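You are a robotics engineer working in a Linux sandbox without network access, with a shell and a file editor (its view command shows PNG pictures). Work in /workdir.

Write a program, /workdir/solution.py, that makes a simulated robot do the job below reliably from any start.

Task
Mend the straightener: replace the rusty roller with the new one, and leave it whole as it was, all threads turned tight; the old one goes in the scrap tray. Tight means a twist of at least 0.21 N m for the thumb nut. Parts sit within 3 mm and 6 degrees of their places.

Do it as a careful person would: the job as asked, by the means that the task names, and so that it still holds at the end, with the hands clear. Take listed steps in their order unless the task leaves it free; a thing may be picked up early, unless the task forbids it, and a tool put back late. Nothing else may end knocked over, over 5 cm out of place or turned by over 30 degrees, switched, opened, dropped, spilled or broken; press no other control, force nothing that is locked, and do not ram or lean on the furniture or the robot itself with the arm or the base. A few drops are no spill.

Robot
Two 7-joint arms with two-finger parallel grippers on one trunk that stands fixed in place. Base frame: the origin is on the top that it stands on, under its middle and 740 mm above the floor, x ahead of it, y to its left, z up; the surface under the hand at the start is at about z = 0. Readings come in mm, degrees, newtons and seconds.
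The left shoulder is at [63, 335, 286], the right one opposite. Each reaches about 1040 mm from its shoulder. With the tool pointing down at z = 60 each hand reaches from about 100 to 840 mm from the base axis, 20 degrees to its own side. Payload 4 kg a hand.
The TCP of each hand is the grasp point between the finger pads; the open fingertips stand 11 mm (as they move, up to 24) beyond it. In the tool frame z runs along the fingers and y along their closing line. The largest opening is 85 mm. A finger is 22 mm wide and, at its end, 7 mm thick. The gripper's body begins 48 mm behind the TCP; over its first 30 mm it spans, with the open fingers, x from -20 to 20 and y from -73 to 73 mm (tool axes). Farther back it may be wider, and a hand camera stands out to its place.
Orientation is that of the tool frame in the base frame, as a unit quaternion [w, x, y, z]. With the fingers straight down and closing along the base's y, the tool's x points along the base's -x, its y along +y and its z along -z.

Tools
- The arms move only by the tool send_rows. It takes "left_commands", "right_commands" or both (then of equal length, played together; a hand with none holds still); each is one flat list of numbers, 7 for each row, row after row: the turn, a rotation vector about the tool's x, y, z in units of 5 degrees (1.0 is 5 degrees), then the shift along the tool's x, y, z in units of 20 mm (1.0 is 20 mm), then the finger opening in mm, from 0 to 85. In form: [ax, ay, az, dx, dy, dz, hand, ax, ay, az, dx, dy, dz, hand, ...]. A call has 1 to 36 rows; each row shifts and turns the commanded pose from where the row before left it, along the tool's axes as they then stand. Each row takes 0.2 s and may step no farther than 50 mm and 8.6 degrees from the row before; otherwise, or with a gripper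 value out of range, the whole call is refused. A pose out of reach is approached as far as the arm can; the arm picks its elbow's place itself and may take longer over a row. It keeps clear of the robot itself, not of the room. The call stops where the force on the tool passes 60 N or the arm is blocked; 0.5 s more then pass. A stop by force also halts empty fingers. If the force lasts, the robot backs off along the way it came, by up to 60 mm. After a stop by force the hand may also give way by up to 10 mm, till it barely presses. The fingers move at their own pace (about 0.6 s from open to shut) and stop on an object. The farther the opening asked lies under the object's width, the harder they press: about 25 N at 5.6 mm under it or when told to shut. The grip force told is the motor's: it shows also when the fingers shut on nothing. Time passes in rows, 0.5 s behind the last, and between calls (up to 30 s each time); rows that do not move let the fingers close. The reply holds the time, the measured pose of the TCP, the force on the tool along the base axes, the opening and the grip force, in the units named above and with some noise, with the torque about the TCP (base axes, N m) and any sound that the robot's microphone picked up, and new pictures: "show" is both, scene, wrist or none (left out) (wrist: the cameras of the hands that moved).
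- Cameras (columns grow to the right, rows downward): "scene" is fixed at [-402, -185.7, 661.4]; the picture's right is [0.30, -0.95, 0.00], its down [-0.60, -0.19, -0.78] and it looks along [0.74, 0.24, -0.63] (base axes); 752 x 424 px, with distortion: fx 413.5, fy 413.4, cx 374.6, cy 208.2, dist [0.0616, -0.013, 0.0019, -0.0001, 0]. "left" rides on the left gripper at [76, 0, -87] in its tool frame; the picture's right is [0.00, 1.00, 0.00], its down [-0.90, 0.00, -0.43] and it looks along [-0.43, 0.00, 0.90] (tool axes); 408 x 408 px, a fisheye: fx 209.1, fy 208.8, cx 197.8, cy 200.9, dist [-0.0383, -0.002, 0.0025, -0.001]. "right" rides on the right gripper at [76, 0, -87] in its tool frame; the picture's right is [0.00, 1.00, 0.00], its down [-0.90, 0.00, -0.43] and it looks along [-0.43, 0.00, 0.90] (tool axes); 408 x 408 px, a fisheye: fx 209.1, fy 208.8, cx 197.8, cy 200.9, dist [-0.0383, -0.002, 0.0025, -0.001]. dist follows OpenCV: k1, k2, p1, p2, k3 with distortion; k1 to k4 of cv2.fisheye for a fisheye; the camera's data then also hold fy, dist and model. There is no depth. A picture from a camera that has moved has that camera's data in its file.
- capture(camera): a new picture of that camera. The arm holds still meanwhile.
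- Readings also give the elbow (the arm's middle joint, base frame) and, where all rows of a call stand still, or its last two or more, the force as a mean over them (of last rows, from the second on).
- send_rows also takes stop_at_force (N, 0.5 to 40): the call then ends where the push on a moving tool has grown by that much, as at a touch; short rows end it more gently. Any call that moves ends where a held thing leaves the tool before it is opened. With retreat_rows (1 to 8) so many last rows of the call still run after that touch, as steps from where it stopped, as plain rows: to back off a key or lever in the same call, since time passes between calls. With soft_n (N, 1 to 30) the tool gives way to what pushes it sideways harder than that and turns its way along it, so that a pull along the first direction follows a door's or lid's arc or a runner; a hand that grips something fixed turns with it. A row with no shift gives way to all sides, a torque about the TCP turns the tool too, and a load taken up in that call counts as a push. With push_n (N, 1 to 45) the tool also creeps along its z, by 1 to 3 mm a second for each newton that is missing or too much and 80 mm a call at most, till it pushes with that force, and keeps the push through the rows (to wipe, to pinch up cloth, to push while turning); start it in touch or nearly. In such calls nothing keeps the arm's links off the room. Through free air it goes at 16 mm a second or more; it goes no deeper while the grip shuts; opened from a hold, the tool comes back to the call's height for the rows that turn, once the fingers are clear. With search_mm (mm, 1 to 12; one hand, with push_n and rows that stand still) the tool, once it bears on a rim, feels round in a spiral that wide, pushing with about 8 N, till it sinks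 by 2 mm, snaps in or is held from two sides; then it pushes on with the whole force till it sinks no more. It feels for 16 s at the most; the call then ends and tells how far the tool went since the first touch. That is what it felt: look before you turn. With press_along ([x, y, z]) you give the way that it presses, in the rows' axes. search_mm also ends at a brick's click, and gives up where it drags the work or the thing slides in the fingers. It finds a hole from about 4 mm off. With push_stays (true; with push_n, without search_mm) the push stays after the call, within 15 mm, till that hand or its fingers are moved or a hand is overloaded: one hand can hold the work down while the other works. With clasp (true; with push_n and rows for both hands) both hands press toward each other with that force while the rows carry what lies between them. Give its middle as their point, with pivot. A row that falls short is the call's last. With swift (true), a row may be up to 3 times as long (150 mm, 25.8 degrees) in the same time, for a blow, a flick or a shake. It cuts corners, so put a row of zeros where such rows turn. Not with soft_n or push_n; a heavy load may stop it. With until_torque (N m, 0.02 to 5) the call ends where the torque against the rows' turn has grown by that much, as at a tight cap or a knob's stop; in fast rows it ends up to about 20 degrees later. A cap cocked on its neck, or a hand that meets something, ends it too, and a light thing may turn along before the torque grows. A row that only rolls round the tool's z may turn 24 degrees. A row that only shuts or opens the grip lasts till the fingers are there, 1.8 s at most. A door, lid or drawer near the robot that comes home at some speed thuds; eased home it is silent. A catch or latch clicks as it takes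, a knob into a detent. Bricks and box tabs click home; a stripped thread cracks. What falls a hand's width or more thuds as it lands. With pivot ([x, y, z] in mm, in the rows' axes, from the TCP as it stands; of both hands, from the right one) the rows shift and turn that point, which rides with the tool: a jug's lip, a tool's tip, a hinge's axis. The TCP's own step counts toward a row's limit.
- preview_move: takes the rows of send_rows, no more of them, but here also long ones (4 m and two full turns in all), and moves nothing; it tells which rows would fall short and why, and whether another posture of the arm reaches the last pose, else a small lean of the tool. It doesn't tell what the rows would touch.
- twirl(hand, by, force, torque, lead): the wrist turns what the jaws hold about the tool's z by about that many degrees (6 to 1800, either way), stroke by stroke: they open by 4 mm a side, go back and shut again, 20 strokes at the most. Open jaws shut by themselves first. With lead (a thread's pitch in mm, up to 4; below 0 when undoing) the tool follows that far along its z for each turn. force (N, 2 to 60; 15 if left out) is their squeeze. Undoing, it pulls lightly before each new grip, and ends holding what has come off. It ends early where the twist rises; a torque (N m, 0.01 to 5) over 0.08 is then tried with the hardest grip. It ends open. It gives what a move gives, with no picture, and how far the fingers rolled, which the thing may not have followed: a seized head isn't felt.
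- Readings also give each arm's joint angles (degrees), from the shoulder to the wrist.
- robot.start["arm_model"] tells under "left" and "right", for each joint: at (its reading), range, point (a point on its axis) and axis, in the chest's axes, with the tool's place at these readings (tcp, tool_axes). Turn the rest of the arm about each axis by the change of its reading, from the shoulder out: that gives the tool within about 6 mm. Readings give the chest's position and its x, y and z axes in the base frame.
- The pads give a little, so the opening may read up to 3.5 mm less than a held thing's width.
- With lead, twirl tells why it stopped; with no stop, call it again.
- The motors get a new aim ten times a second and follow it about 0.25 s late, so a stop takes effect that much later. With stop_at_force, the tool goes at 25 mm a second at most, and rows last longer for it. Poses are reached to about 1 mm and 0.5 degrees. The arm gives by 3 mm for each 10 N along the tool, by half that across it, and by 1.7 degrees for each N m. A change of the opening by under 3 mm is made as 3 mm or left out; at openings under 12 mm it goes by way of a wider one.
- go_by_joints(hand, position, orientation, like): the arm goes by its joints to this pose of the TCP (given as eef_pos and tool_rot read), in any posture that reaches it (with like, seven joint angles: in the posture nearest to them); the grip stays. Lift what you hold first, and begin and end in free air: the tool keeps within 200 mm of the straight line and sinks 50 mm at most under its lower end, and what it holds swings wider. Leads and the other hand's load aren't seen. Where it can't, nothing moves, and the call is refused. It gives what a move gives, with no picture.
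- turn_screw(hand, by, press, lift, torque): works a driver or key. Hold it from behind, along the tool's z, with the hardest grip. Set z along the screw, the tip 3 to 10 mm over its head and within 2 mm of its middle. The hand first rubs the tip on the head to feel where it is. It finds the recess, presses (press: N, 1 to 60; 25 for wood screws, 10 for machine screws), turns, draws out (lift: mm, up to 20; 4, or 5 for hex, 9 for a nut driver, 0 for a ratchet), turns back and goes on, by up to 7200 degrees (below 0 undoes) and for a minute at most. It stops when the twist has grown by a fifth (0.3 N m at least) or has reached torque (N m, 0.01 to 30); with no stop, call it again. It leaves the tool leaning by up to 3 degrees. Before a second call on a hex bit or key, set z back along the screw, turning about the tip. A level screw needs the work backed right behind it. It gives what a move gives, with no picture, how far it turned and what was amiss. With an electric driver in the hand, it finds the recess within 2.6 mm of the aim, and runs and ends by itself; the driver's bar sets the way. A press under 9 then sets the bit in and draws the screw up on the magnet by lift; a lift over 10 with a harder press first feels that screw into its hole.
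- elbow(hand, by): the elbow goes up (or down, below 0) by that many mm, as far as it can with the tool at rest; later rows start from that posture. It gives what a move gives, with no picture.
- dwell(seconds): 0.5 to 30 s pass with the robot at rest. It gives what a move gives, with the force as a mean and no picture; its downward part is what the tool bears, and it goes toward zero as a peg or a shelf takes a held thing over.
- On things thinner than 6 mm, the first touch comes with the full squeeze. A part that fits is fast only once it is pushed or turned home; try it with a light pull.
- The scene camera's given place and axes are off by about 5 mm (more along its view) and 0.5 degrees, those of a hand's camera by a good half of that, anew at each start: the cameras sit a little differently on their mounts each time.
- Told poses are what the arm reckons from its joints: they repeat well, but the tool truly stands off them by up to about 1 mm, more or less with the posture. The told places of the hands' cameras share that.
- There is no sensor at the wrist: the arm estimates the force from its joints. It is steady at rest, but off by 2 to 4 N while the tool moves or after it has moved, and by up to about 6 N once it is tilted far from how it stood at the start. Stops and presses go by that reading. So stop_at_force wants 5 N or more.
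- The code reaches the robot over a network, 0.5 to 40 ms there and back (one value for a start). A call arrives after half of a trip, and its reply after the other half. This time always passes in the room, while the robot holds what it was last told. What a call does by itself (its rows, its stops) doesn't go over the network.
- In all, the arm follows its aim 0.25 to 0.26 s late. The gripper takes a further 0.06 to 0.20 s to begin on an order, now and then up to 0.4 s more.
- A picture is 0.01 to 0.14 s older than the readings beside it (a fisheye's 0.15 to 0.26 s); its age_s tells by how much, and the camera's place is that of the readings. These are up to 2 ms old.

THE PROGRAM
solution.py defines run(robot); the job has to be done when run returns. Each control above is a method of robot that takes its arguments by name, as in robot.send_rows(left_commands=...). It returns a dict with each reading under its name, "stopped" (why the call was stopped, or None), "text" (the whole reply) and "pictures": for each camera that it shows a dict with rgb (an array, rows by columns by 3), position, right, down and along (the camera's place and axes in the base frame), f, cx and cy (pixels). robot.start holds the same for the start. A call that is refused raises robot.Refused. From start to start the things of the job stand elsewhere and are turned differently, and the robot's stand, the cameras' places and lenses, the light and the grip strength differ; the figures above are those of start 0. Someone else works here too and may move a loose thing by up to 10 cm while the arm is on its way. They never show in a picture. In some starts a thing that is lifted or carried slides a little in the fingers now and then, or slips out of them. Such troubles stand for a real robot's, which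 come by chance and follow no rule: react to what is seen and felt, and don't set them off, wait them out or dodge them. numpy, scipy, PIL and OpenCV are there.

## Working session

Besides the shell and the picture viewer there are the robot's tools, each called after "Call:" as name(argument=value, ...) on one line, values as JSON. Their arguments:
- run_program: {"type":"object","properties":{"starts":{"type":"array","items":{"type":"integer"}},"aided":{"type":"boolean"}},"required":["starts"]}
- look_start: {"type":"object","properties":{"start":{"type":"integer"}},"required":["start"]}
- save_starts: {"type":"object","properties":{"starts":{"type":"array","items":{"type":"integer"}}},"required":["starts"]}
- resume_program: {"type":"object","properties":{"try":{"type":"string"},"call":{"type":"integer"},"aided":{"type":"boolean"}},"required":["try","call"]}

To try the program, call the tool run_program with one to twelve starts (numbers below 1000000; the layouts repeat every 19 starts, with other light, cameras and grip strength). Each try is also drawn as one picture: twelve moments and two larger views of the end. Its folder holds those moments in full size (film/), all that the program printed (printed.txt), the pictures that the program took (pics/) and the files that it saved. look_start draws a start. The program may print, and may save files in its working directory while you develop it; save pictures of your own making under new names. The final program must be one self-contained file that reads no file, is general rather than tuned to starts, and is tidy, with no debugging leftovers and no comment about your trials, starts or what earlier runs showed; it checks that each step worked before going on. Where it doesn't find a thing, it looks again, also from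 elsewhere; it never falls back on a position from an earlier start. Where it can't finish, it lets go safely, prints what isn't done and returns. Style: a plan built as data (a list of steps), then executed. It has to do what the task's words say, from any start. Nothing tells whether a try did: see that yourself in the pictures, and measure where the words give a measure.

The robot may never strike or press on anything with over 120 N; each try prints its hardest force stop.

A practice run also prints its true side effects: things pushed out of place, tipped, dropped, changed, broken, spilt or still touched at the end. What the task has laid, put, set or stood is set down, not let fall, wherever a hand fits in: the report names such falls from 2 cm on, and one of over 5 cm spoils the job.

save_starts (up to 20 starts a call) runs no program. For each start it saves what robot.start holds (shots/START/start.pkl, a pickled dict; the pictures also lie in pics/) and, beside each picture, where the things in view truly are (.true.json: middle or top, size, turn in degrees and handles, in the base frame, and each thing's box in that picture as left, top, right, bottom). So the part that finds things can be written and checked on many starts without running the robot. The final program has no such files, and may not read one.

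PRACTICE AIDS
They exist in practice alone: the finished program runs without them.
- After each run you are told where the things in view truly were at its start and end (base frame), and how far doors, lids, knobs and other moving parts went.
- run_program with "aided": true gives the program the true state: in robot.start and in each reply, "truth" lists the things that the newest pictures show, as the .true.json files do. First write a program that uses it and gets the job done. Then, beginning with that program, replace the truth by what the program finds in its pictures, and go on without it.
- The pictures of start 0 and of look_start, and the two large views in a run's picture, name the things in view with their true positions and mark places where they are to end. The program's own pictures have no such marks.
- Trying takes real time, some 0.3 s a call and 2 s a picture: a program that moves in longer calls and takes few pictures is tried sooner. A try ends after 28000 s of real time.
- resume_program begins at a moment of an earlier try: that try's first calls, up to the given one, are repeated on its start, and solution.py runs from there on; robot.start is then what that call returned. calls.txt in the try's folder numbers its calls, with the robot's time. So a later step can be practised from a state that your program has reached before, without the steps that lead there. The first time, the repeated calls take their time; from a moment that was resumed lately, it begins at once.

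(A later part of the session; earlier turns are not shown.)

```bash
cd /workdir/dev && cat src/25_arm.py src/30_vision.py
```

```text
# ---------------------------------------------------------------- kinematics

def pointing_down(position, azimuth, tilt=0.0):
    """A tool pose with the camera on the side of the azimuth; a tilt swings the fingers that way."""
    return pose(position) @ turn(Z, azimuth) @ turn(X, 180) @ turn(Y, tilt)


def way_out(tool):
    """The way in which the tool draws back: straight up if it is nearly upright, else along its fingers."""
    return Z if slope(-tool[:3, 2]) < 12 else -tool[:3, 2]


def backed_off(tool, distance):
    return pose(distance * way_out(tool)) @ tool


def turned(tool, axis, degrees):
    """The tool carried round the upright line through a place."""
    return pose(axis[:3, 3]) @ turn(Z, degrees) @ pose(-axis[:3, 3]) @ tool


def turning(tool, axis, degrees, pace=23.5):
    """The steps of such a turn; only a pure roll may take long ones."""
    rolls = apart(tool, axis) < 1e-5 and slope(-tool[:3, 2]) < 1e-4
    count = int(np.ceil(abs(degrees) / (pace if rolls else min(pace, 8.0))))
    return [turned(tool, axis, degrees * done / count) for done in range(1, count + 1)]


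class Arm:
    """The joints of one arm."""

    def __init__(self, start, side):
        model = start["arm_model"][side]
        chest = pose(start["chest position"], np.transpose(start["chest axes"]))
        self.rest, self.limits = np.array(model["at"]), np.array(model["range"])
        self.points = apply(chest, model["point"])
        self.axes = unit(np.array(model["axis"]) @ chest[:3, :3].T)
        self.tool = chest @ pose(model["tcp"], Rotation.from_matrix(np.transpose(model["tool_axes"])).as_matrix())
        self.foot = self.points[0] * (1, 1, 0)
        self.column = post(51, -20, 335, *self.foot[:2])

    def posture(self, joints):
        """A point on each joint's axis, those axes, and the pose of the tool."""
        moved, points, axes = np.eye(4), [], []
        for point, axis, angle in zip(self.points, self.axes, joints - self.rest):
            points.append(moved[:3, :3] @ point + moved[:3, 3])
            axes.append(moved[:3, :3] @ axis)
            step = turn(axis, angle)
            step[:3, 3] = point - step[:3, :3] @ point
            moved = moved @ step
        return np.array(points), np.array(axes), moved @ self.tool

    def solve(self, tool):
        """The joint angles that reach this tool pose with the elbow up, or None."""
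        wrist = apply(tool @ inverse(self.tool), self.points[5])
        if not 200 < norm((wrist - self.foot)[:2]) or norm(wrist - self.points[1]) > 745:
            return None
        joints = np.array([bearing(wrist - self.foot) * self.axes[0, 2], 30, 0, 100, 0, 50, 0])
        _, axes, reached = self.posture(joints)
        joints[6] = bearing([reached[:3, 0] @ tool[:3, 0], np.cross(reached[:3, 0], tool[:3, 0]) @ axes[6]])
        free = [0, 1, 3, 4, 5, 6]
        for _ in range(15):
            points, axes, reached = self.posture(joints)
            error = np.concatenate([(tool - reached)[:3, 3] / 300,
                                    reached[:3, :3] @ np.radians(rotation_between(reached, tool))])
            if norm(error) < 2e-3:
                joints = wrap(joints)
                within = (joints > self.limits[:, 0] + 5) & (joints < self.limits[:, 1] - 5)
                return joints if within.all() and joints[3] > 16 else None
            jacobian = np.hstack([np.cross(axes, reached[:3, 3] - points) / 300, axes])[free]
            step = np.linalg.solve(jacobian @ jacobian.T + 1e-3 * np.eye(6), jacobian @ error)
            joints[free] += np.degrees(step * min(1, 0.5 / np.abs(step).max()))
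        return None

    def links(self, joints):
        """Points along the upper arm and the forearm."""
        shoulder, elbow, wrist = self.posture(joints)[0][[1, 3, 5]]
        return np.vstack([np.linspace(shoulder, elbow, 12)[4:], np.linspace(elbow, wrist, 9)])

    def body(self, joints, opening):
        points, _, tool = self.posture(joints)
        return (self.column + rod(points[1], points[3], 52) + rod(points[3], points[5], 48)
                + rod(points[5], points[6], 40) + gripper(round(opening))[0].at(tool))
# ---------------------------------------------------------------- vision

# Colours as log(red / green) and log(blue / green) against the bench's, with their spreads.
COLOURS = {
    "bench": ((0.0, 0.0), (0.11, 0.11)),
    "black": ((0.14, -0.13), (0.22, 0.28)),
    "steel": ((0.08, -0.09), (0.16, 0.17)),
    "paper": ((0.16, -0.18), (0.12, 0.13)),
    "yellow": ((0.32, -1.05), (0.28, 0.7)),
    "rust": ((0.55, -0.42), (0.3, 0.3)),
    "red": ((0.82, -0.2), (0.48, 0.3)),
}
USUAL_BENCH = (-0.11, 0.1)


def likeness(colour, chroma):
    middle, width = COLOURS[colour]
    square = (((chroma - middle) / width) ** 2).sum(-1)
    return np.float32(1 / (1 + square * square * square))


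class Picture:
    """One camera picture, with the pose of the camera and the bench's colour in it."""

    def __init__(self, data, bench=USUAL_BENCH, correction=np.eye(4), robot=Body()):
        self.lens, self.bench, self.robot = data, np.array(bench), robot
        self.told = pose(data["position"], np.column_stack([data["right"], data["down"], data["along"]]))
        self.camera = self.told @ correction
        self.rgb = cv2.GaussianBlur(np.asarray(data["rgb"], np.float32), (0, 0), 0.9)

    @property
    def eye(self):
        return self.camera[:3, 3]

    def project(self, points):
        x, y, z = np.moveaxis((points - self.eye) @ self.camera[:3, :3], -1, 0)
        k = self.lens.get("dist", np.zeros(5))
        if self.lens.get("model") == "fisheye":
            off_axis = np.sqrt(x * x + y * y) + 1e-9
            angle = np.minimum(np.arctan2(off_axis, z), 1.5)
            scale = angle * np.polyval([*k[::-1], 1], angle * angle) / off_axis
            u, v = x * scale, y * scale
        else:
            a, b = np.clip([x / np.maximum(z, 1e-3), y / np.maximum(z, 1e-3)], -1.3, 1.3)
            square = a * a + b * b
            scale = np.polyval([k[4], k[1], k[0], 1], np.minimum(square, 1.7))
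            u = a * scale + 2 * k[2] * a * b + k[3] * (square + 2 * a * a)
            v = b * scale + 2 * k[3] * a * b + k[2] * (square + 2 * b * b)
        return np.stack([self.lens["cx"] + self.lens["f"] * u,
                         self.lens["cy"] + self.lens.get("fy", self.lens["f"]) * v], -1)

    def scale(self, points):
        """About how many pixels a mm takes up at the points."""
        return self.lens["f"] / norm(points - self.eye, axis=-1)

    @staticmethod
    def sample(image, pixels, interpolation=cv2.INTER_LINEAR):
        count = pixels.size // 2
        block = np.zeros((count // 256 + 1, 256, 2), np.float32)
        block.reshape(-1, 2)[:count] = pixels.reshape(-1, 2)
        values = cv2.remap(image, block, None, interpolation)
        return values.reshape(len(block) * 256, -1)[:count].reshape(pixels.shape[:-1] + image.shape[2:])

    def at(self, image, points):
        return self.sample(image, self.project(points))

    @cached_property
    def field(self):
        """1 inside the field of view, 0 outside."""
        rows, columns = np.indices(self.rgb.shape[:2])
        inside = np.zeros(self.rgb.shape[:2], np.float32)
        inside[3:-3, 3:-3] = 1
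        if self.lens.get("model") == "fisheye":
            inside *= np.hypot(columns - self.lens["cx"], rows - self.lens["cy"]) < 1.03 * self.lens["f"]
        return inside

    @cached_property
    def clear(self):
        """1 where the picture shows something other than the robot, else 0."""
        clear = self.field.copy()
        for place, size in zip(self.robot.poses, self.robot.sizes):
            points = Body(place, size).skin(40.0)
            points = points[unit(points - self.eye) @ self.camera[:3, 2] > 0.4]
            if len(points) > 2 and norm(points - self.eye, axis=1).min() > 25:
                cv2.fillConvexPoly(clear, cv2.convexHull(self.project(points).round().astype(np.int32)), 0)
        return clear

    @cached_property
    def chroma(self):
        logs = np.log(self.rgb + 4)
        return logs[..., ::2] - logs[..., 1:2]

    def likeness(self, colour):
        """Near 1 where the picture has this colour, else near 0. "print" stands for sharp detail."""
        if colour == "print":
            return cv2.dilate(np.float32(norm(self.edge_directions, axis=-1) > 0.8), np.ones((9, 9)))
        return likeness(colour, self.chroma - self.bench)

    @cached_property
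    def gradients(self):
        """Colour gradients along the columns and the rows, in units of the grain."""
        across = cv2.Scharr(self.rgb, cv2.CV_32F, 1, 0)
        down = cv2.Scharr(self.rgb, cv2.CV_32F, 0, 1)
        grain = np.sqrt(np.percentile((across ** 2 + down ** 2).sum(-1)[self.field > 0], 35)) + 4
        return across / grain, down / grain

    @cached_property
    def edge_directions(self):
        """Cosine and sine of twice the edges' direction, fading where there is no edge."""
        across, down = self.gradients
        xx, yy, xy = (across ** 2).sum(-1), (down ** 2).sum(-1), (across * down).sum(-1)
        return np.dstack([xx - yy, 2 * xy]) * (self.field / (xx + yy + 4))[..., None]

    def shows(self, points, blockers=Body()):
        """Which points are in the field of view and not behind the robot or the blockers."""
        shown = self.at(self.field, points) > 0.99
        shown[shown] = ~(blockers + self.robot).hides(points[shown], self.eye)
        return shown


class Outline:
    """The part of a thing's outline that a picture should show, were the thing at this place."""

    def __init__(self, picture, kind, place, blockers=Body()):
        points, _, face, other_face = np.moveaxis(kind.edges, 1, 0)
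        sight = apply(inverse(place), picture.eye) - points
        edges = kind.edges[(face * sight).sum(1) * (other_face * sight).sum(1) < 0]
        shown = picture.shows(apply(place, edges[:, 0]), blockers + kind.body.at(place))
        self.picture, self.place, self.share = picture, place, shown.sum() / max(len(shown), 1)
        self.points, tangents, face, other_face = np.moveaxis(edges[shown], 1, 0)
        self.pixels, ahead, outside = picture.project(apply(place, [
            self.points, self.points + 0.3 * tangents, self.points + 0.3 * unit(face + other_face)]))
        normals = unit(ahead - self.pixels)[:, ::-1] * (1, -1)
        self.normals = normals * np.sign((normals * (outside - self.pixels)).sum(1, keepdims=True))

    def best_shift(self, shifts):
        """The shift at which the picture's edges best run along the outline, and how well they do."""
        if self.share < 0.2:
            return shifts[0], 0.0
        u, v = self.normals.T
        found = self.picture.at(self.picture.edge_directions, apply(self.place, self.points) + shifts[:, None])
        scores = (found * np.column_stack([u * u - v * v, 2 * u * v])).sum(-1).mean(1)
        return shifts[scores.argmax()], scores.max() * min(1.0, self.share + 0.4)

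    def edge_offsets(self, reach):
        """How many pixels outward the picture's edge lies at each point, and how clear it is (0 to 1)."""
        steps = np.arange(-reach - 0.5, reach + 0.75, 0.5)
        pixels = self.pixels[:, None] + steps[:, None] * self.normals[:, None]
        across, down = (Picture.sample(image, pixels, cv2.INTER_CUBIC) for image in self.picture.gradients)
        u, v = self.normals.T[..., None, None]
        steep, askew = norm(across * u + down * v, axis=-1), norm(across * v - down * u, axis=-1)
        before, middle, after = steep[:, :-2], steep[:, 1:-1], steep[:, 2:]
        peaks = np.maximum(middle - askew[:, 1:-1], 0) * (middle >= before) * (middle > after)
        best = np.arange(len(peaks)), (np.sqrt(peaks) * np.exp(-0.5 * (steps[1:-1] / reach) ** 2)).argmax(1)
        bend = np.maximum(2 * middle - before - after, 1e-6)
        fine = np.clip(0.25 * (after - before) / bend, -0.25, 0.25)
        return steps[1:-1][best[1]] + fine[best], peaks[best] ** 4 / (peaks[best] ** 4 + 4)

    def quality(self):
        """The share of the outline that lies on an edge of the picture."""
        if self.share < 0.2:
            return 0.0
        offsets, clearness = self.edge_offsets(2.5)
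        return float(np.mean(clearness / (1 + (offsets / 1.3) ** 4))) * min(1.0, self.share + 0.55)


def fit_outlines(kind, pictures, places_for, freedom, blockers=Body(), reaches=(4, 3, 2)):
    """The values for which places_for(values), one place a picture, lays the outline on the edges.

    freedom tells for each value how far it is expected to stray from zero.
    One more value takes up the swelling of bright things by blur.
    """
    freedom = np.append(freedom, 0.3)
    free = np.flatnonzero(freedom)
    values = np.zeros(len(freedom))
    for reach in reaches:
        outlines = [Outline(picture, kind, place, blockers)
                    for picture, place in zip(pictures, places_for(values[:-1]))]
        offsets, clearness = np.hstack([outline.edge_offsets(reach) for outline in outlines])

        def outward(trial):
            return trial[-1] + np.concatenate([
                ((line.picture.project(apply(place, line.points)) - line.pixels) * line.normals).sum(1)
                for line, place in zip(outlines, places_for(trial[:-1]))])

        now = outward(values)
        slopes = np.column_stack([(outward(values + 0.01 * row) - now) / 0.01 for row in np.eye(len(values))[free]])
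        stiffness = 1 / freedom[free] ** 2
        step = np.zeros(len(free))
        for scale in (reach, reach / 2, reach / 3, reach / 3):
            weights = clearness / (1 + ((offsets - now - slopes @ step) / scale) ** 2) ** 2
            step = np.linalg.solve(slopes.T * weights @ slopes + np.diag(stiffness),
                                   slopes.T @ (weights * (offsets - now)) - stiffness * values[free])
        values[free] += step
    return values[:-1]


def refine(kind, pictures, place, blockers=Body(), freedom=(5, 5, 0, 0, 0, 20), reaches=(4, 3, 2)):
    """A better place for a thing that is roughly known, and the quality of the fit."""
    values = fit_outlines(kind, pictures, lambda six: [nudged(place, six)] * len(pictures),
                          freedom, blockers, reaches)
    place = nudged(place, values)
    outlines = [Outline(picture, kind, place, blockers) for picture in pictures]
    return place, np.average([line.quality() for line in outlines], weights=[line.share + 1e-6 for line in outlines])


def colour_match(kind, picture, place, blockers=Body()):
    """How well the picture has the thing's colour where the thing would be."""
    points = apply(place, np.random.default_rng(0).permutation(kind.skin)[:400])
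    points = points[picture.shows(points, blockers + kind.body.at(place))]
    if len(points) < 5:
        return 0.0
    return float(likeness(kind.colour, np.median(picture.at(picture.chroma, points), 0) - picture.bench))
```

```bash
cd /workdir/dev && cat src/40_finding.py src/50_hand.py
```

```text
# ---------------------------------------------------------------- finding things

CELL = 8.0
MAP_AXES = np.arange(-400, 1300, CELL), np.arange(-1000, 1000, CELL)
MAP_SHAPE = tuple(map(len, MAP_AXES))
MAP = grid(*MAP_AXES, [0])


def from_above(pictures, colour, height):
    """A map of one level: 1 where the pictures have this colour, -1 where another, 0 where unseen."""
    total, count = np.zeros(len(MAP), np.float32), np.zeros(len(MAP), np.float32)
    for picture in pictures:
        pixels = picture.project(MAP + height * Z)
        seen = picture.sample(picture.clear, pixels)
        total += seen * (2 * picture.sample(picture.likeness(colour), pixels) - 1)
        count += seen
    return (total / np.maximum(count, 1)).reshape(MAP_SHAPE)


def peaks(scores, count, spacing):
    """The numbers of the best cells of a map, no two closer than the spacing."""
    scores = scores.ravel().copy()
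    for _ in range(count):
        best = scores.argmax()
        scores[norm(MAP - MAP[best], axis=1) < spacing] = -np.inf
        yield best


def match_pattern(pictures, pattern, level):
    """The place at which a pattern of (colour, weight, points) best fits the pictures."""
    yaws = np.arange(0, 360, 5)
    scores = np.zeros((len(yaws), *MAP_SHAPE), np.float32)
    for colour, weight, points in pattern:
        for height in set(points[:, 2]):
            layer = from_above(pictures, colour, level + height) * weight / len(points)
            for score, yaw in zip(scores, yaws):
                for offset in apply(turn(Z, yaw), points[points[:, 2] == height]):
                    score += np.roll(layer, -np.round(offset[:2] / CELL).astype(int), (0, 1))
    best_yaw, cell = divmod(scores.argmax(), len(MAP))
    return pose(MAP[cell] + level * Z) @ turn(Z, yaws[best_yaw])


def flat_pattern(colour, half_x, half_y, height):
    around = rectangle(half_x + 16, half_y + 16, 25)
    return [(colour, 1.0, grid(spread(half_x - 6, 25), spread(half_y - 6, 25), [height])),
            (colour, -0.5, np.column_stack([around, np.full(len(around), height)]))]


PATTERNS = {
    PLATE: flat_pattern("yellow", 128, 38, 6),
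    TRAY: flat_pattern("red", 65, 55, 20),
    LEAFLET: [("paper", 1.0, apply(SHEET, grid(spread(200, 40), [-136, -50, 50, 136], [0]))),
              ("paper", -0.3, apply(SHEET, grid([-238, -222, 222, 238], [-136, -50, 50], [0]))),
              ("print", 0.7, apply(SHEET, grid(spread(160, 40), [-100, -50, 50, 120], [0]))),
              ("bench", 0.6, grid(spread(200, 50), [-110, -125], [0]))],
}


def find_large(kind, pictures, level, blockers=Body()):
    """Where the plate, the tray or the leaflet most likely is, and how sure that is (0 to 1)."""
    guess = match_pattern(pictures, PATTERNS[kind], level)
    place, _ = refine(kind, pictures, guess, blockers, (5, 5, 0, 0, 0, 3), (6, 5, 3))
    own = [refine(kind, [picture], place, blockers, (4, 4, 4, 0, 0, 1), (6, 3, 2)) for picture in pictures]
    return place, max(quality * colour_match(kind, picture, fitted, blockers)
                      for picture, (fitted, quality) in zip(pictures, own))


def bench_outline(pictures, level):
    """The convex polygon that the bench is seen to cover."""
    seen = np.uint8(from_above(pictures, "bench", level) > 0.1)
    seen = cv2.morphologyEx(seen, cv2.MORPH_OPEN, np.ones((5, 5)))
    _, labels = cv2.connectedComponents(cv2.dilate(seen, np.ones((13, 13))))
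    main = labels == np.bincount(labels[seen > 0], minlength=1).argmax()
    return cv2.convexHull(np.float32(MAP[(main & (seen > 0)).ravel(), :2]))[:, 0].astype(float)


def depth_inside(polygon, points):
    """How far each point lies inside a convex polygon, seen from above."""
    inward = unit(np.roll(polygon, -1, 0) - polygon)[:, ::-1] * (-1, 1)
    return (points[:, :2] @ inward.T - (polygon * inward).sum(1)).min(1)


def find_near(kind, picture, place, blockers, reach=12.0):
    """Where a thing is that should be within reach of this place, and how sure that is (0 to 1)."""
    shifts = grid(spread(reach, 1.5), spread(reach, 1.5), [0])
    found = []
    for spin in (0, 15, 30) if kind is NUT else (0,):
        guess = place @ turn(Z, spin)
        offset, _ = Outline(picture, kind, guess, blockers).best_shift(shifts)
        found.append(refine(kind, [picture], pose(offset) @ guess, blockers, reaches=(3, 2, 2)))
    place, quality = max(found, key=lambda result: result[1])
    return place, quality * (0.5 + 0.5 * colour_match(kind, picture, place, blockers))


def guesses_in(picture, kind, places, blockers):
    """The few best matches of a thing's outline within 20 mm of any of these places."""
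    middles = np.reshape([apply(place, kind.height / 2 * Z) for place in places], (-1, 3))
    detail = picture.at(picture.likeness("print") * picture.clear,
                        middles[:, None] + grid([-14, 0, 14], [-14, 0, 14], [0]))
    worth_trying = (detail.max(1) > 0.5) & (picture.scale(middles) * kind.width > 9)
    shifts = grid(spread(20, 2.5), spread(20, 2.5), [0])
    guesses = []
    for place in itertools.compress(places, worth_trying):
        offset, score = Outline(picture, kind, place, blockers).best_shift(shifts)
        guess = pose(offset) @ place
        if score > 0.3 and blockers.distance(apply(guess, kind.skin)).min() > -4:
            guesses.append((score, guess))
    return [guess for _, guess in sorted(guesses, key=lambda each: -each[0])[:4]]


def find_small(kind, pictures, places, blockers):
    """Where near any of these places a small part most likely is, and how sure that is (0 to 1)."""
    best = None, 0.0
    for source in pictures:
        for guess in guesses_in(source, kind, places, blockers):
            found = [find_near(kind, picture, guess, blockers, 5 + 6 / picture.scale(guess[:3, 3]))
                     for picture in pictures]
            weights = np.array([(Outline(picture, kind, guess, blockers).share * picture.scale(guess[:3, 3])) ** 2
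                                for picture in pictures])
            votes = weights * [sure for _, sure in found] / (weights.sum() + (4 / kind.width) ** 2)
            if votes.sum() > best[1]:
                best = found[votes.argmax()][0], votes.sum()
        if best[1] > 0.75:
            break
    return best
# ---------------------------------------------------------------- the hands

class Hand:
    """One arm with its gripper: what it was last told, what it reads and what it holds."""

    def __init__(self, robot, side, readings):
        self.robot, self.side, self.readings = robot, side, readings
        self.arm = Arm(robot.start, side)
        self.aim, self.opening = self.tool, 85.0
        self.held, self.grip = None, None   # a thing, and its pose in the tool frame
        self.parked = False

    def read(self, name):
        return np.array(self.readings[f"{self.side}_{name}"], float)

    @property
    def tool(self):
        return pose(self.read("eef_pos"), Rotation.from_quat(np.roll(self.read("tool_rot"), -1)).as_matrix())

    @property
    def gap(self):
        return float(self.read("finger_gap"))

    @property
    def joints(self):
        return self.read("joint angles")

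    @property
    def body(self):
        return self.arm.body(self.joints, self.gap)

    def note(self, reply, aim):
        """Take in the reply to a move towards this aim; return why it stopped, if it did."""
        self.readings.update(reply)
        short = any("out of reach" in key for key in reply)
        self.aim = self.tool if reply["stopped"] or short else aim
        if self.held:
            self.held.place = self.tool @ self.grip
            if self.gap < self.held.kind.width - 5.5:
                thing, self.held = self.held, None
                thing.lost = True
                raise Trouble(f"the {thing.name} slipped out of the fingers")
        if short and norm(self.tool[:3, 3] - aim[:3, 3]) > 5:
            raise Trouble(f"the {self.side} arm fell short of its aim")
        return reply["stopped"]

    def follow(self, steps, **limits):
        """Play steps, each a tool pose or an opening; return whether one of the limits ended them."""
        for first in range(0, len(steps), 36):
            rows, aim = [], self.aim
            for step in steps[first:first + 36]:
                if np.ndim(step) == 0:
                    self.opening, step = float(step), aim
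                rows += [*rotation_between(aim, step) / 5, *(inverse(aim) @ step)[:3, 3] / 20, self.opening]
                aim = step
            commands = {f"{self.side}_commands": np.round(rows, 5).tolist()}
            stopped = self.note(self.robot.send_rows(**commands, **limits), aim)
            if stopped and not limits:
                raise Trouble(f"the {self.side} arm was {stopped}")
            if stopped:
                return True
        return False

    def move(self, target):
        if not np.allclose(target, self.aim, atol=0.002):
            self.follow(straight_line(self.aim, target, 30, 8))

    def set_opening(self, opening):
        if opening != self.opening:
            self.follow([opening])

    def feel(self, target, force, beyond=0.0, slow=4.0):
        """Go down to the target and so far beyond it, or till something pushes back.

        The last stretch is slow. Returns how far short of the target the touch came, or None.
        """
        near = backed_off(target, min(slow, (self.aim - target)[:3, 3] @ way_out(target)))
        steps = straight_line(self.aim, near, 5, 2) + straight_line(near, backed_off(target, -beyond), 1.8, 2)
        touched = self.follow(steps, stop_at_force=force)
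        return (self.tool - target)[:3, 3] @ way_out(target) if touched else None

    def swing(self, target, joints):
        """Go to the target by the joints, and end in this posture."""
        orientation = np.roll(Rotation.from_matrix(target[:3, :3]).as_quat(), 1)
        reply = self.robot.go_by_joints(hand=self.side, position=target[:3, 3].tolist(),
                                        orientation=orientation.tolist(), like=joints.tolist())
        if self.note(reply, target):
            raise Trouble(f"the {self.side} arm was {reply['stopped']}")

    def rest(self, seconds=0.5):
        self.note(self.robot.dwell(seconds=seconds), self.aim)
```

```bash
cd /workdir/dev && cat src/60_bench.py
```

```text
# ---------------------------------------------------------------- planning

ANY_SPIN = range(0, 360, 15)
UPRIGHT = (0, -8, 8)
ANY_TILT = (*UPRIGHT, 15, -15, 30, -30, 45, -45)


def holding(place, grip, azimuth):
    """The tool pose at this azimuth that has an upright round part at this place."""
    tool = pose(place[:3, 3]) @ inverse(grip)
    return turned(tool, place, azimuth - bearing(tool[:3, 0]))


class Bench:
    """What is known of the bench and the things on it, and the planning of moves among them."""

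    def __init__(self, hands):
        self.hands = hands      # the one that works on the straightener comes first
        self.level = -4.0
        self.outline = None
        self.frame = None       # the pose of the straightener
        self.stacks = PINS      # the pins whose rollers and collars stay on
        self.reserved = Body()  # room that is kept free for the plate
        kinds = {"first nut": NUT, "second nut": NUT, "first washer": WASHER, "second washer": WASHER,
                 "plate": PLATE, "collar": COLLAR, "rusty roller": RUSTY_ROLLER, "new roller": NEW_ROLLER,
                 "tray": TRAY, "leaflet": LEAFLET}
        self.things = {name: Thing(name, kind) for name, kind in kinds.items()}

    def other(self, hand):
        return self.hands[hand is self.hands[0]]

    def solids(self, *but):
        """Everything known but the arms and the things named."""
        body = MAST
        if self.frame is not None:
            stacks = [post(20, BASE_TOP, ROLLER_TOP, *pin) + post(13, ROLLER_TOP, PLATE_SEAT - 0.5, *pin)
                      for pin in self.stacks]
            body += sum(stacks, FRAME).at(self.frame)
        return sum((thing.kind.body.at(thing.place) for thing in self.things.values()
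                    if not thing.lost and thing not in but), body)

    def obstacles(self, *but):
        """The solids, with a margin round the leaflet, and the columns that the arms stand on."""
        body = sum((hand.arm.column for hand in self.hands), self.solids(*but))
        leaflet = self.things["leaflet"]
        if not leaflet.lost:
            body += Body(LEAFLET.body.poses, LEAFLET.body.sizes + (12, 12, 12, 0)).at(leaflet.place)
        return body

    def room(self, tool, opening, obstacles):
        """How many mm the gripper has to spare at this pose."""
        _, fingers, rest = gripper(round(opening))
        fingers, rest = apply(tool, fingers), apply(tool, rest)
        if fingers[:, 2].min() < self.level - 1:
            return -1.0
        wrist = apply(tool, np.outer([-70, -125, -215, -309], Z))[:, :2]
        guard = min((norm(wrist - hand.arm.foot[:2], axis=1) - (108, 115, 115, 115)).min() for hand in self.hands)
        return min(obstacles.distance(fingers).min() + 0.5, obstacles.distance(rest).min() - 4, guard,
                   rest[:, 2].min() - self.level - 4, depth_inside(self.outline, rest).min() + 10)

    def arm_fits(self, hand, tool, obstacles):
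        joints = hand.arm.solve(tool)
        return joints is not None and obstacles.distance(hand.arm.links(joints)).min() > 55

    def best_pose(self, hand, tools, opening, obstacles, lift=0.0, spare=0.0):
        """Of these tool poses the one with room round it and an easy wrist, or None."""
        options = []
        for tool in tools:
            room = min(self.room(backed_off(tool, back), opening, obstacles) for back in {lift / 6, lift / 2, lift})
            twist = abs(wrap(bearing(tool[:3, 0]) - bearing(tool[:3, 3] - hand.arm.foot)))
            if room > spare and self.room(tool, opening, obstacles) > 0:
                far_room = obstacles.distance(apply(tool, gripper(round(opening))[2])).min()
                options.append((min(room, 6) + 0.3 * min(far_room, 25) - 0.02 * twist, tool))
        for _, tool in sorted(options, key=lambda option: -option[0]):
            if all(self.arm_fits(hand, backed_off(tool, back), obstacles) for back in {0, lift}):
                return tool
        return None

    def stance(self, hand, thing, place, grip, spare=0.0):
        """The best tool pose at which the hand, with this grip, has the thing at this place, or None."""
        spins = (0,) if thing.kind is PLATE else ANY_SPIN
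        tools = [place @ turn(Z, spin) @ inverse(grip) for spin in spins]
        return self.best_pose(hand, tools, thing.kind.opening, self.obstacles(thing), thing.kind.lift, spare)

    def holds(self, thing, place, tilts):
        """The hands and grips that can have the thing at this place, under their (cost, tilt, spin)."""
        found = {}
        for (rank, hand), tilt in itertools.product(enumerate(self.hands), tilts):
            for spin in (0, 180) if thing.kind is PLATE else (0,):
                grip = thing.kind.grip(tilt) @ turn(Z, spin)
                if abs(tilt) <= thing.kind.lean and self.stance(hand, thing, place, grip, spare=1) is not None:
                    found[abs(tilt) + 35 * rank, tilt, spin] = hand, grip
        return found

    def free_spot(self, thing, holds):
        """A free place on the bench, near the thing, at which each of the hands and grips works."""
        spots = MAP[depth_inside(self.outline, MAP) > 90][::3] + self.level * Z
        cost = norm(spots - thing.place[:3, 3], axis=1)
        for hand, _ in holds:
            cost += 3 * np.maximum(np.abs(norm(spots - hand.arm.foot, axis=1) - 490) - 150, 0)
        crowd = self.obstacles(thing) + (Body() if thing.kind is PLATE else self.reserved)
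        for each in self.things.values():
            if each.kind.width and not (each is thing or each.lost or each.seated):
                crowd += post(36, self.level, self.level + 30, *each.place[:2, 3])
        order = np.argsort(cost)[:2500]
        spots = spots[order][crowd.distance(spots[order] + 10 * Z) > 45]
        for spot in spots:
            for yaw in (0, 20, -20, 45, -45, 90, -90) if thing.kind is PLATE else (0,):
                place = pose(spot) @ turn(Z, bearing(thing.place[:3, 0]) + yaw)
                points = apply(place, thing.kind.skin[::3])
                if crowd.distance(points).min() < 30 or depth_inside(self.outline, points).min() < 70:
                    continue
                if crowd.distance(points + 90 * Z).min() > 20 and all(
                        self.stance(hand, thing, place, grip, spare=5) is not None for hand, grip in holds):
                    return place
        raise Trouble(f"there is no free place for the {thing.name}")

    def stroke(self, hand, nut, grip):
        """The azimuths of the tool between which the hand, with this grip, can turn the nut on its stud."""
        obstacles = self.obstacles(nut)
        outward = bearing(nut.seat[:3, 3] - hand.arm.foot)
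        twists = np.arange(-160, 161, 5)
        tools = [holding(nut.seat, grip, outward + twist) for twist in twists]
        free = [self.room(tool, NUT.opening, obstacles) > 1 for tool in tools]
        spans = [(low, high) for low in range(len(twists)) for high in range(low, min(low + 41, len(twists)))
                 if all(free[low:high + 1])]
        low, high = max(spans, key=lambda span: np.ptp(span) - 0.001 * abs(twists[list(span)].sum()), default=(0, 0))
        if not self.arm_fits(hand, tools[(low + high) // 2], obstacles):
            high = low
        return outward + twists[low], outward + twists[high]

    def best_turner(self, hand, nut):
        """The tilt at which the hand turns the nut best, and the length of its strokes then."""
        sweeps = {tilt: np.ptp(self.stroke(hand, nut, NUT.grip(tilt))) for tilt in UPRIGHT}
        return max(sweeps.items(), key=lambda option: option[1] * (0.6 if option[0] else 1.0))

    def viewpoint(self, hand, point, height, azimuths=ANY_SPIN):
        """A pose from which the hand's camera sees the point, as nearly from above as may be, or None."""
        obstacles = self.obstacles(hand.held)
        distance = norm((point - hand.arm.foot)[:2])
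        outward = unit((point - hand.arm.foot) * (1, 1, 0))
        over = hand.arm.foot + outward * np.clip(distance, 300, 700 - 0.3 * height)
        for rise in (0, 80, 160):
            tools = [pointing_down(over + (self.level + height + rise) * Z, azimuth) for azimuth in azimuths]
            tool = self.best_pose(hand, tools, hand.opening, obstacles, spare=10)
            if tool is not None:
                return tool
        return None

    def parking(self, hand, targets):
        """High poses over the bench, first those farthest from the other arm's way to the targets."""
        lanes = np.vstack([np.linspace(self.other(hand).arm.foot, target, 12)[:, :2] for target in targets])
        options = []
        for azimuth in range(-150, 151, 10):
            tool = pointing_down(apply(turn(Z, azimuth), (400, 0, 500)) + hand.arm.foot, azimuth, 10)
            away = min(norm(lanes - tool[:2, 3], axis=1).min(), 450)
            swing = abs(azimuth - bearing(hand.aim[:3, 3] - hand.arm.foot))
            if depth_inside(self.outline, tool[None, :3, 3])[0] > 90:
                options.append((away - 0.7 * swing, tool))
        return [tool for _, tool in sorted(options, key=lambda option: -option[0])]

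    def routes(self, hand, target):
        """Clear ways to the target: the pose to rise to, and the poses to swing to from there."""
        obstacles = self.obstacles(hand.held) + self.other(hand).body

        def room_at(tool):
            room = self.room(tool, hand.gap, obstacles)
            if hand.held:
                load = apply(tool @ hand.grip, hand.held.kind.skin)
                room = min(room, obstacles.distance(load).min(), load[:, 2].min() - self.level)
            return room

        def line_is_clear(start, end):
            least = min(room_at(start) - 1, 3)
            return all(room_at(tool) > least for tool in straight_line(start, end, 12, 5))

        def swing_is_clear(start, end):
            first, last = hand.joints if start is hand.aim else hand.arm.solve(start), hand.arm.solve(end)
            if first is None or last is None:
                return False
            ends = [(each[:3, 3], room_at(each) - 2) for each in (start, end)]
            for joints in np.linspace(first, last, int(np.abs(last - first).max() / 1.5) + 3)[1:-1]:
                tool = hand.arm.posture(joints)[2]
                least = min(15, *(room + 0.15 * norm(tool[:3, 3] - position) for position, room in ends))
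                if room_at(tool) < least or obstacles.distance(hand.arm.links(joints)).min() < 52:
                    return False
            return True

        def raised(tool, height):
            return shift(z=height - tool[2, 3]) @ tool if height > tool[2, 3] + 5 else tool

        for height in self.level + np.array([0, 100, 130, 160, 200, 260, 340, 420]):
            start, end = raised(hand.aim, height), raised(target, height)
            if line_is_clear(hand.aim, start) and line_is_clear(target, end) and swing_is_clear(start, end):
                yield start, end
```

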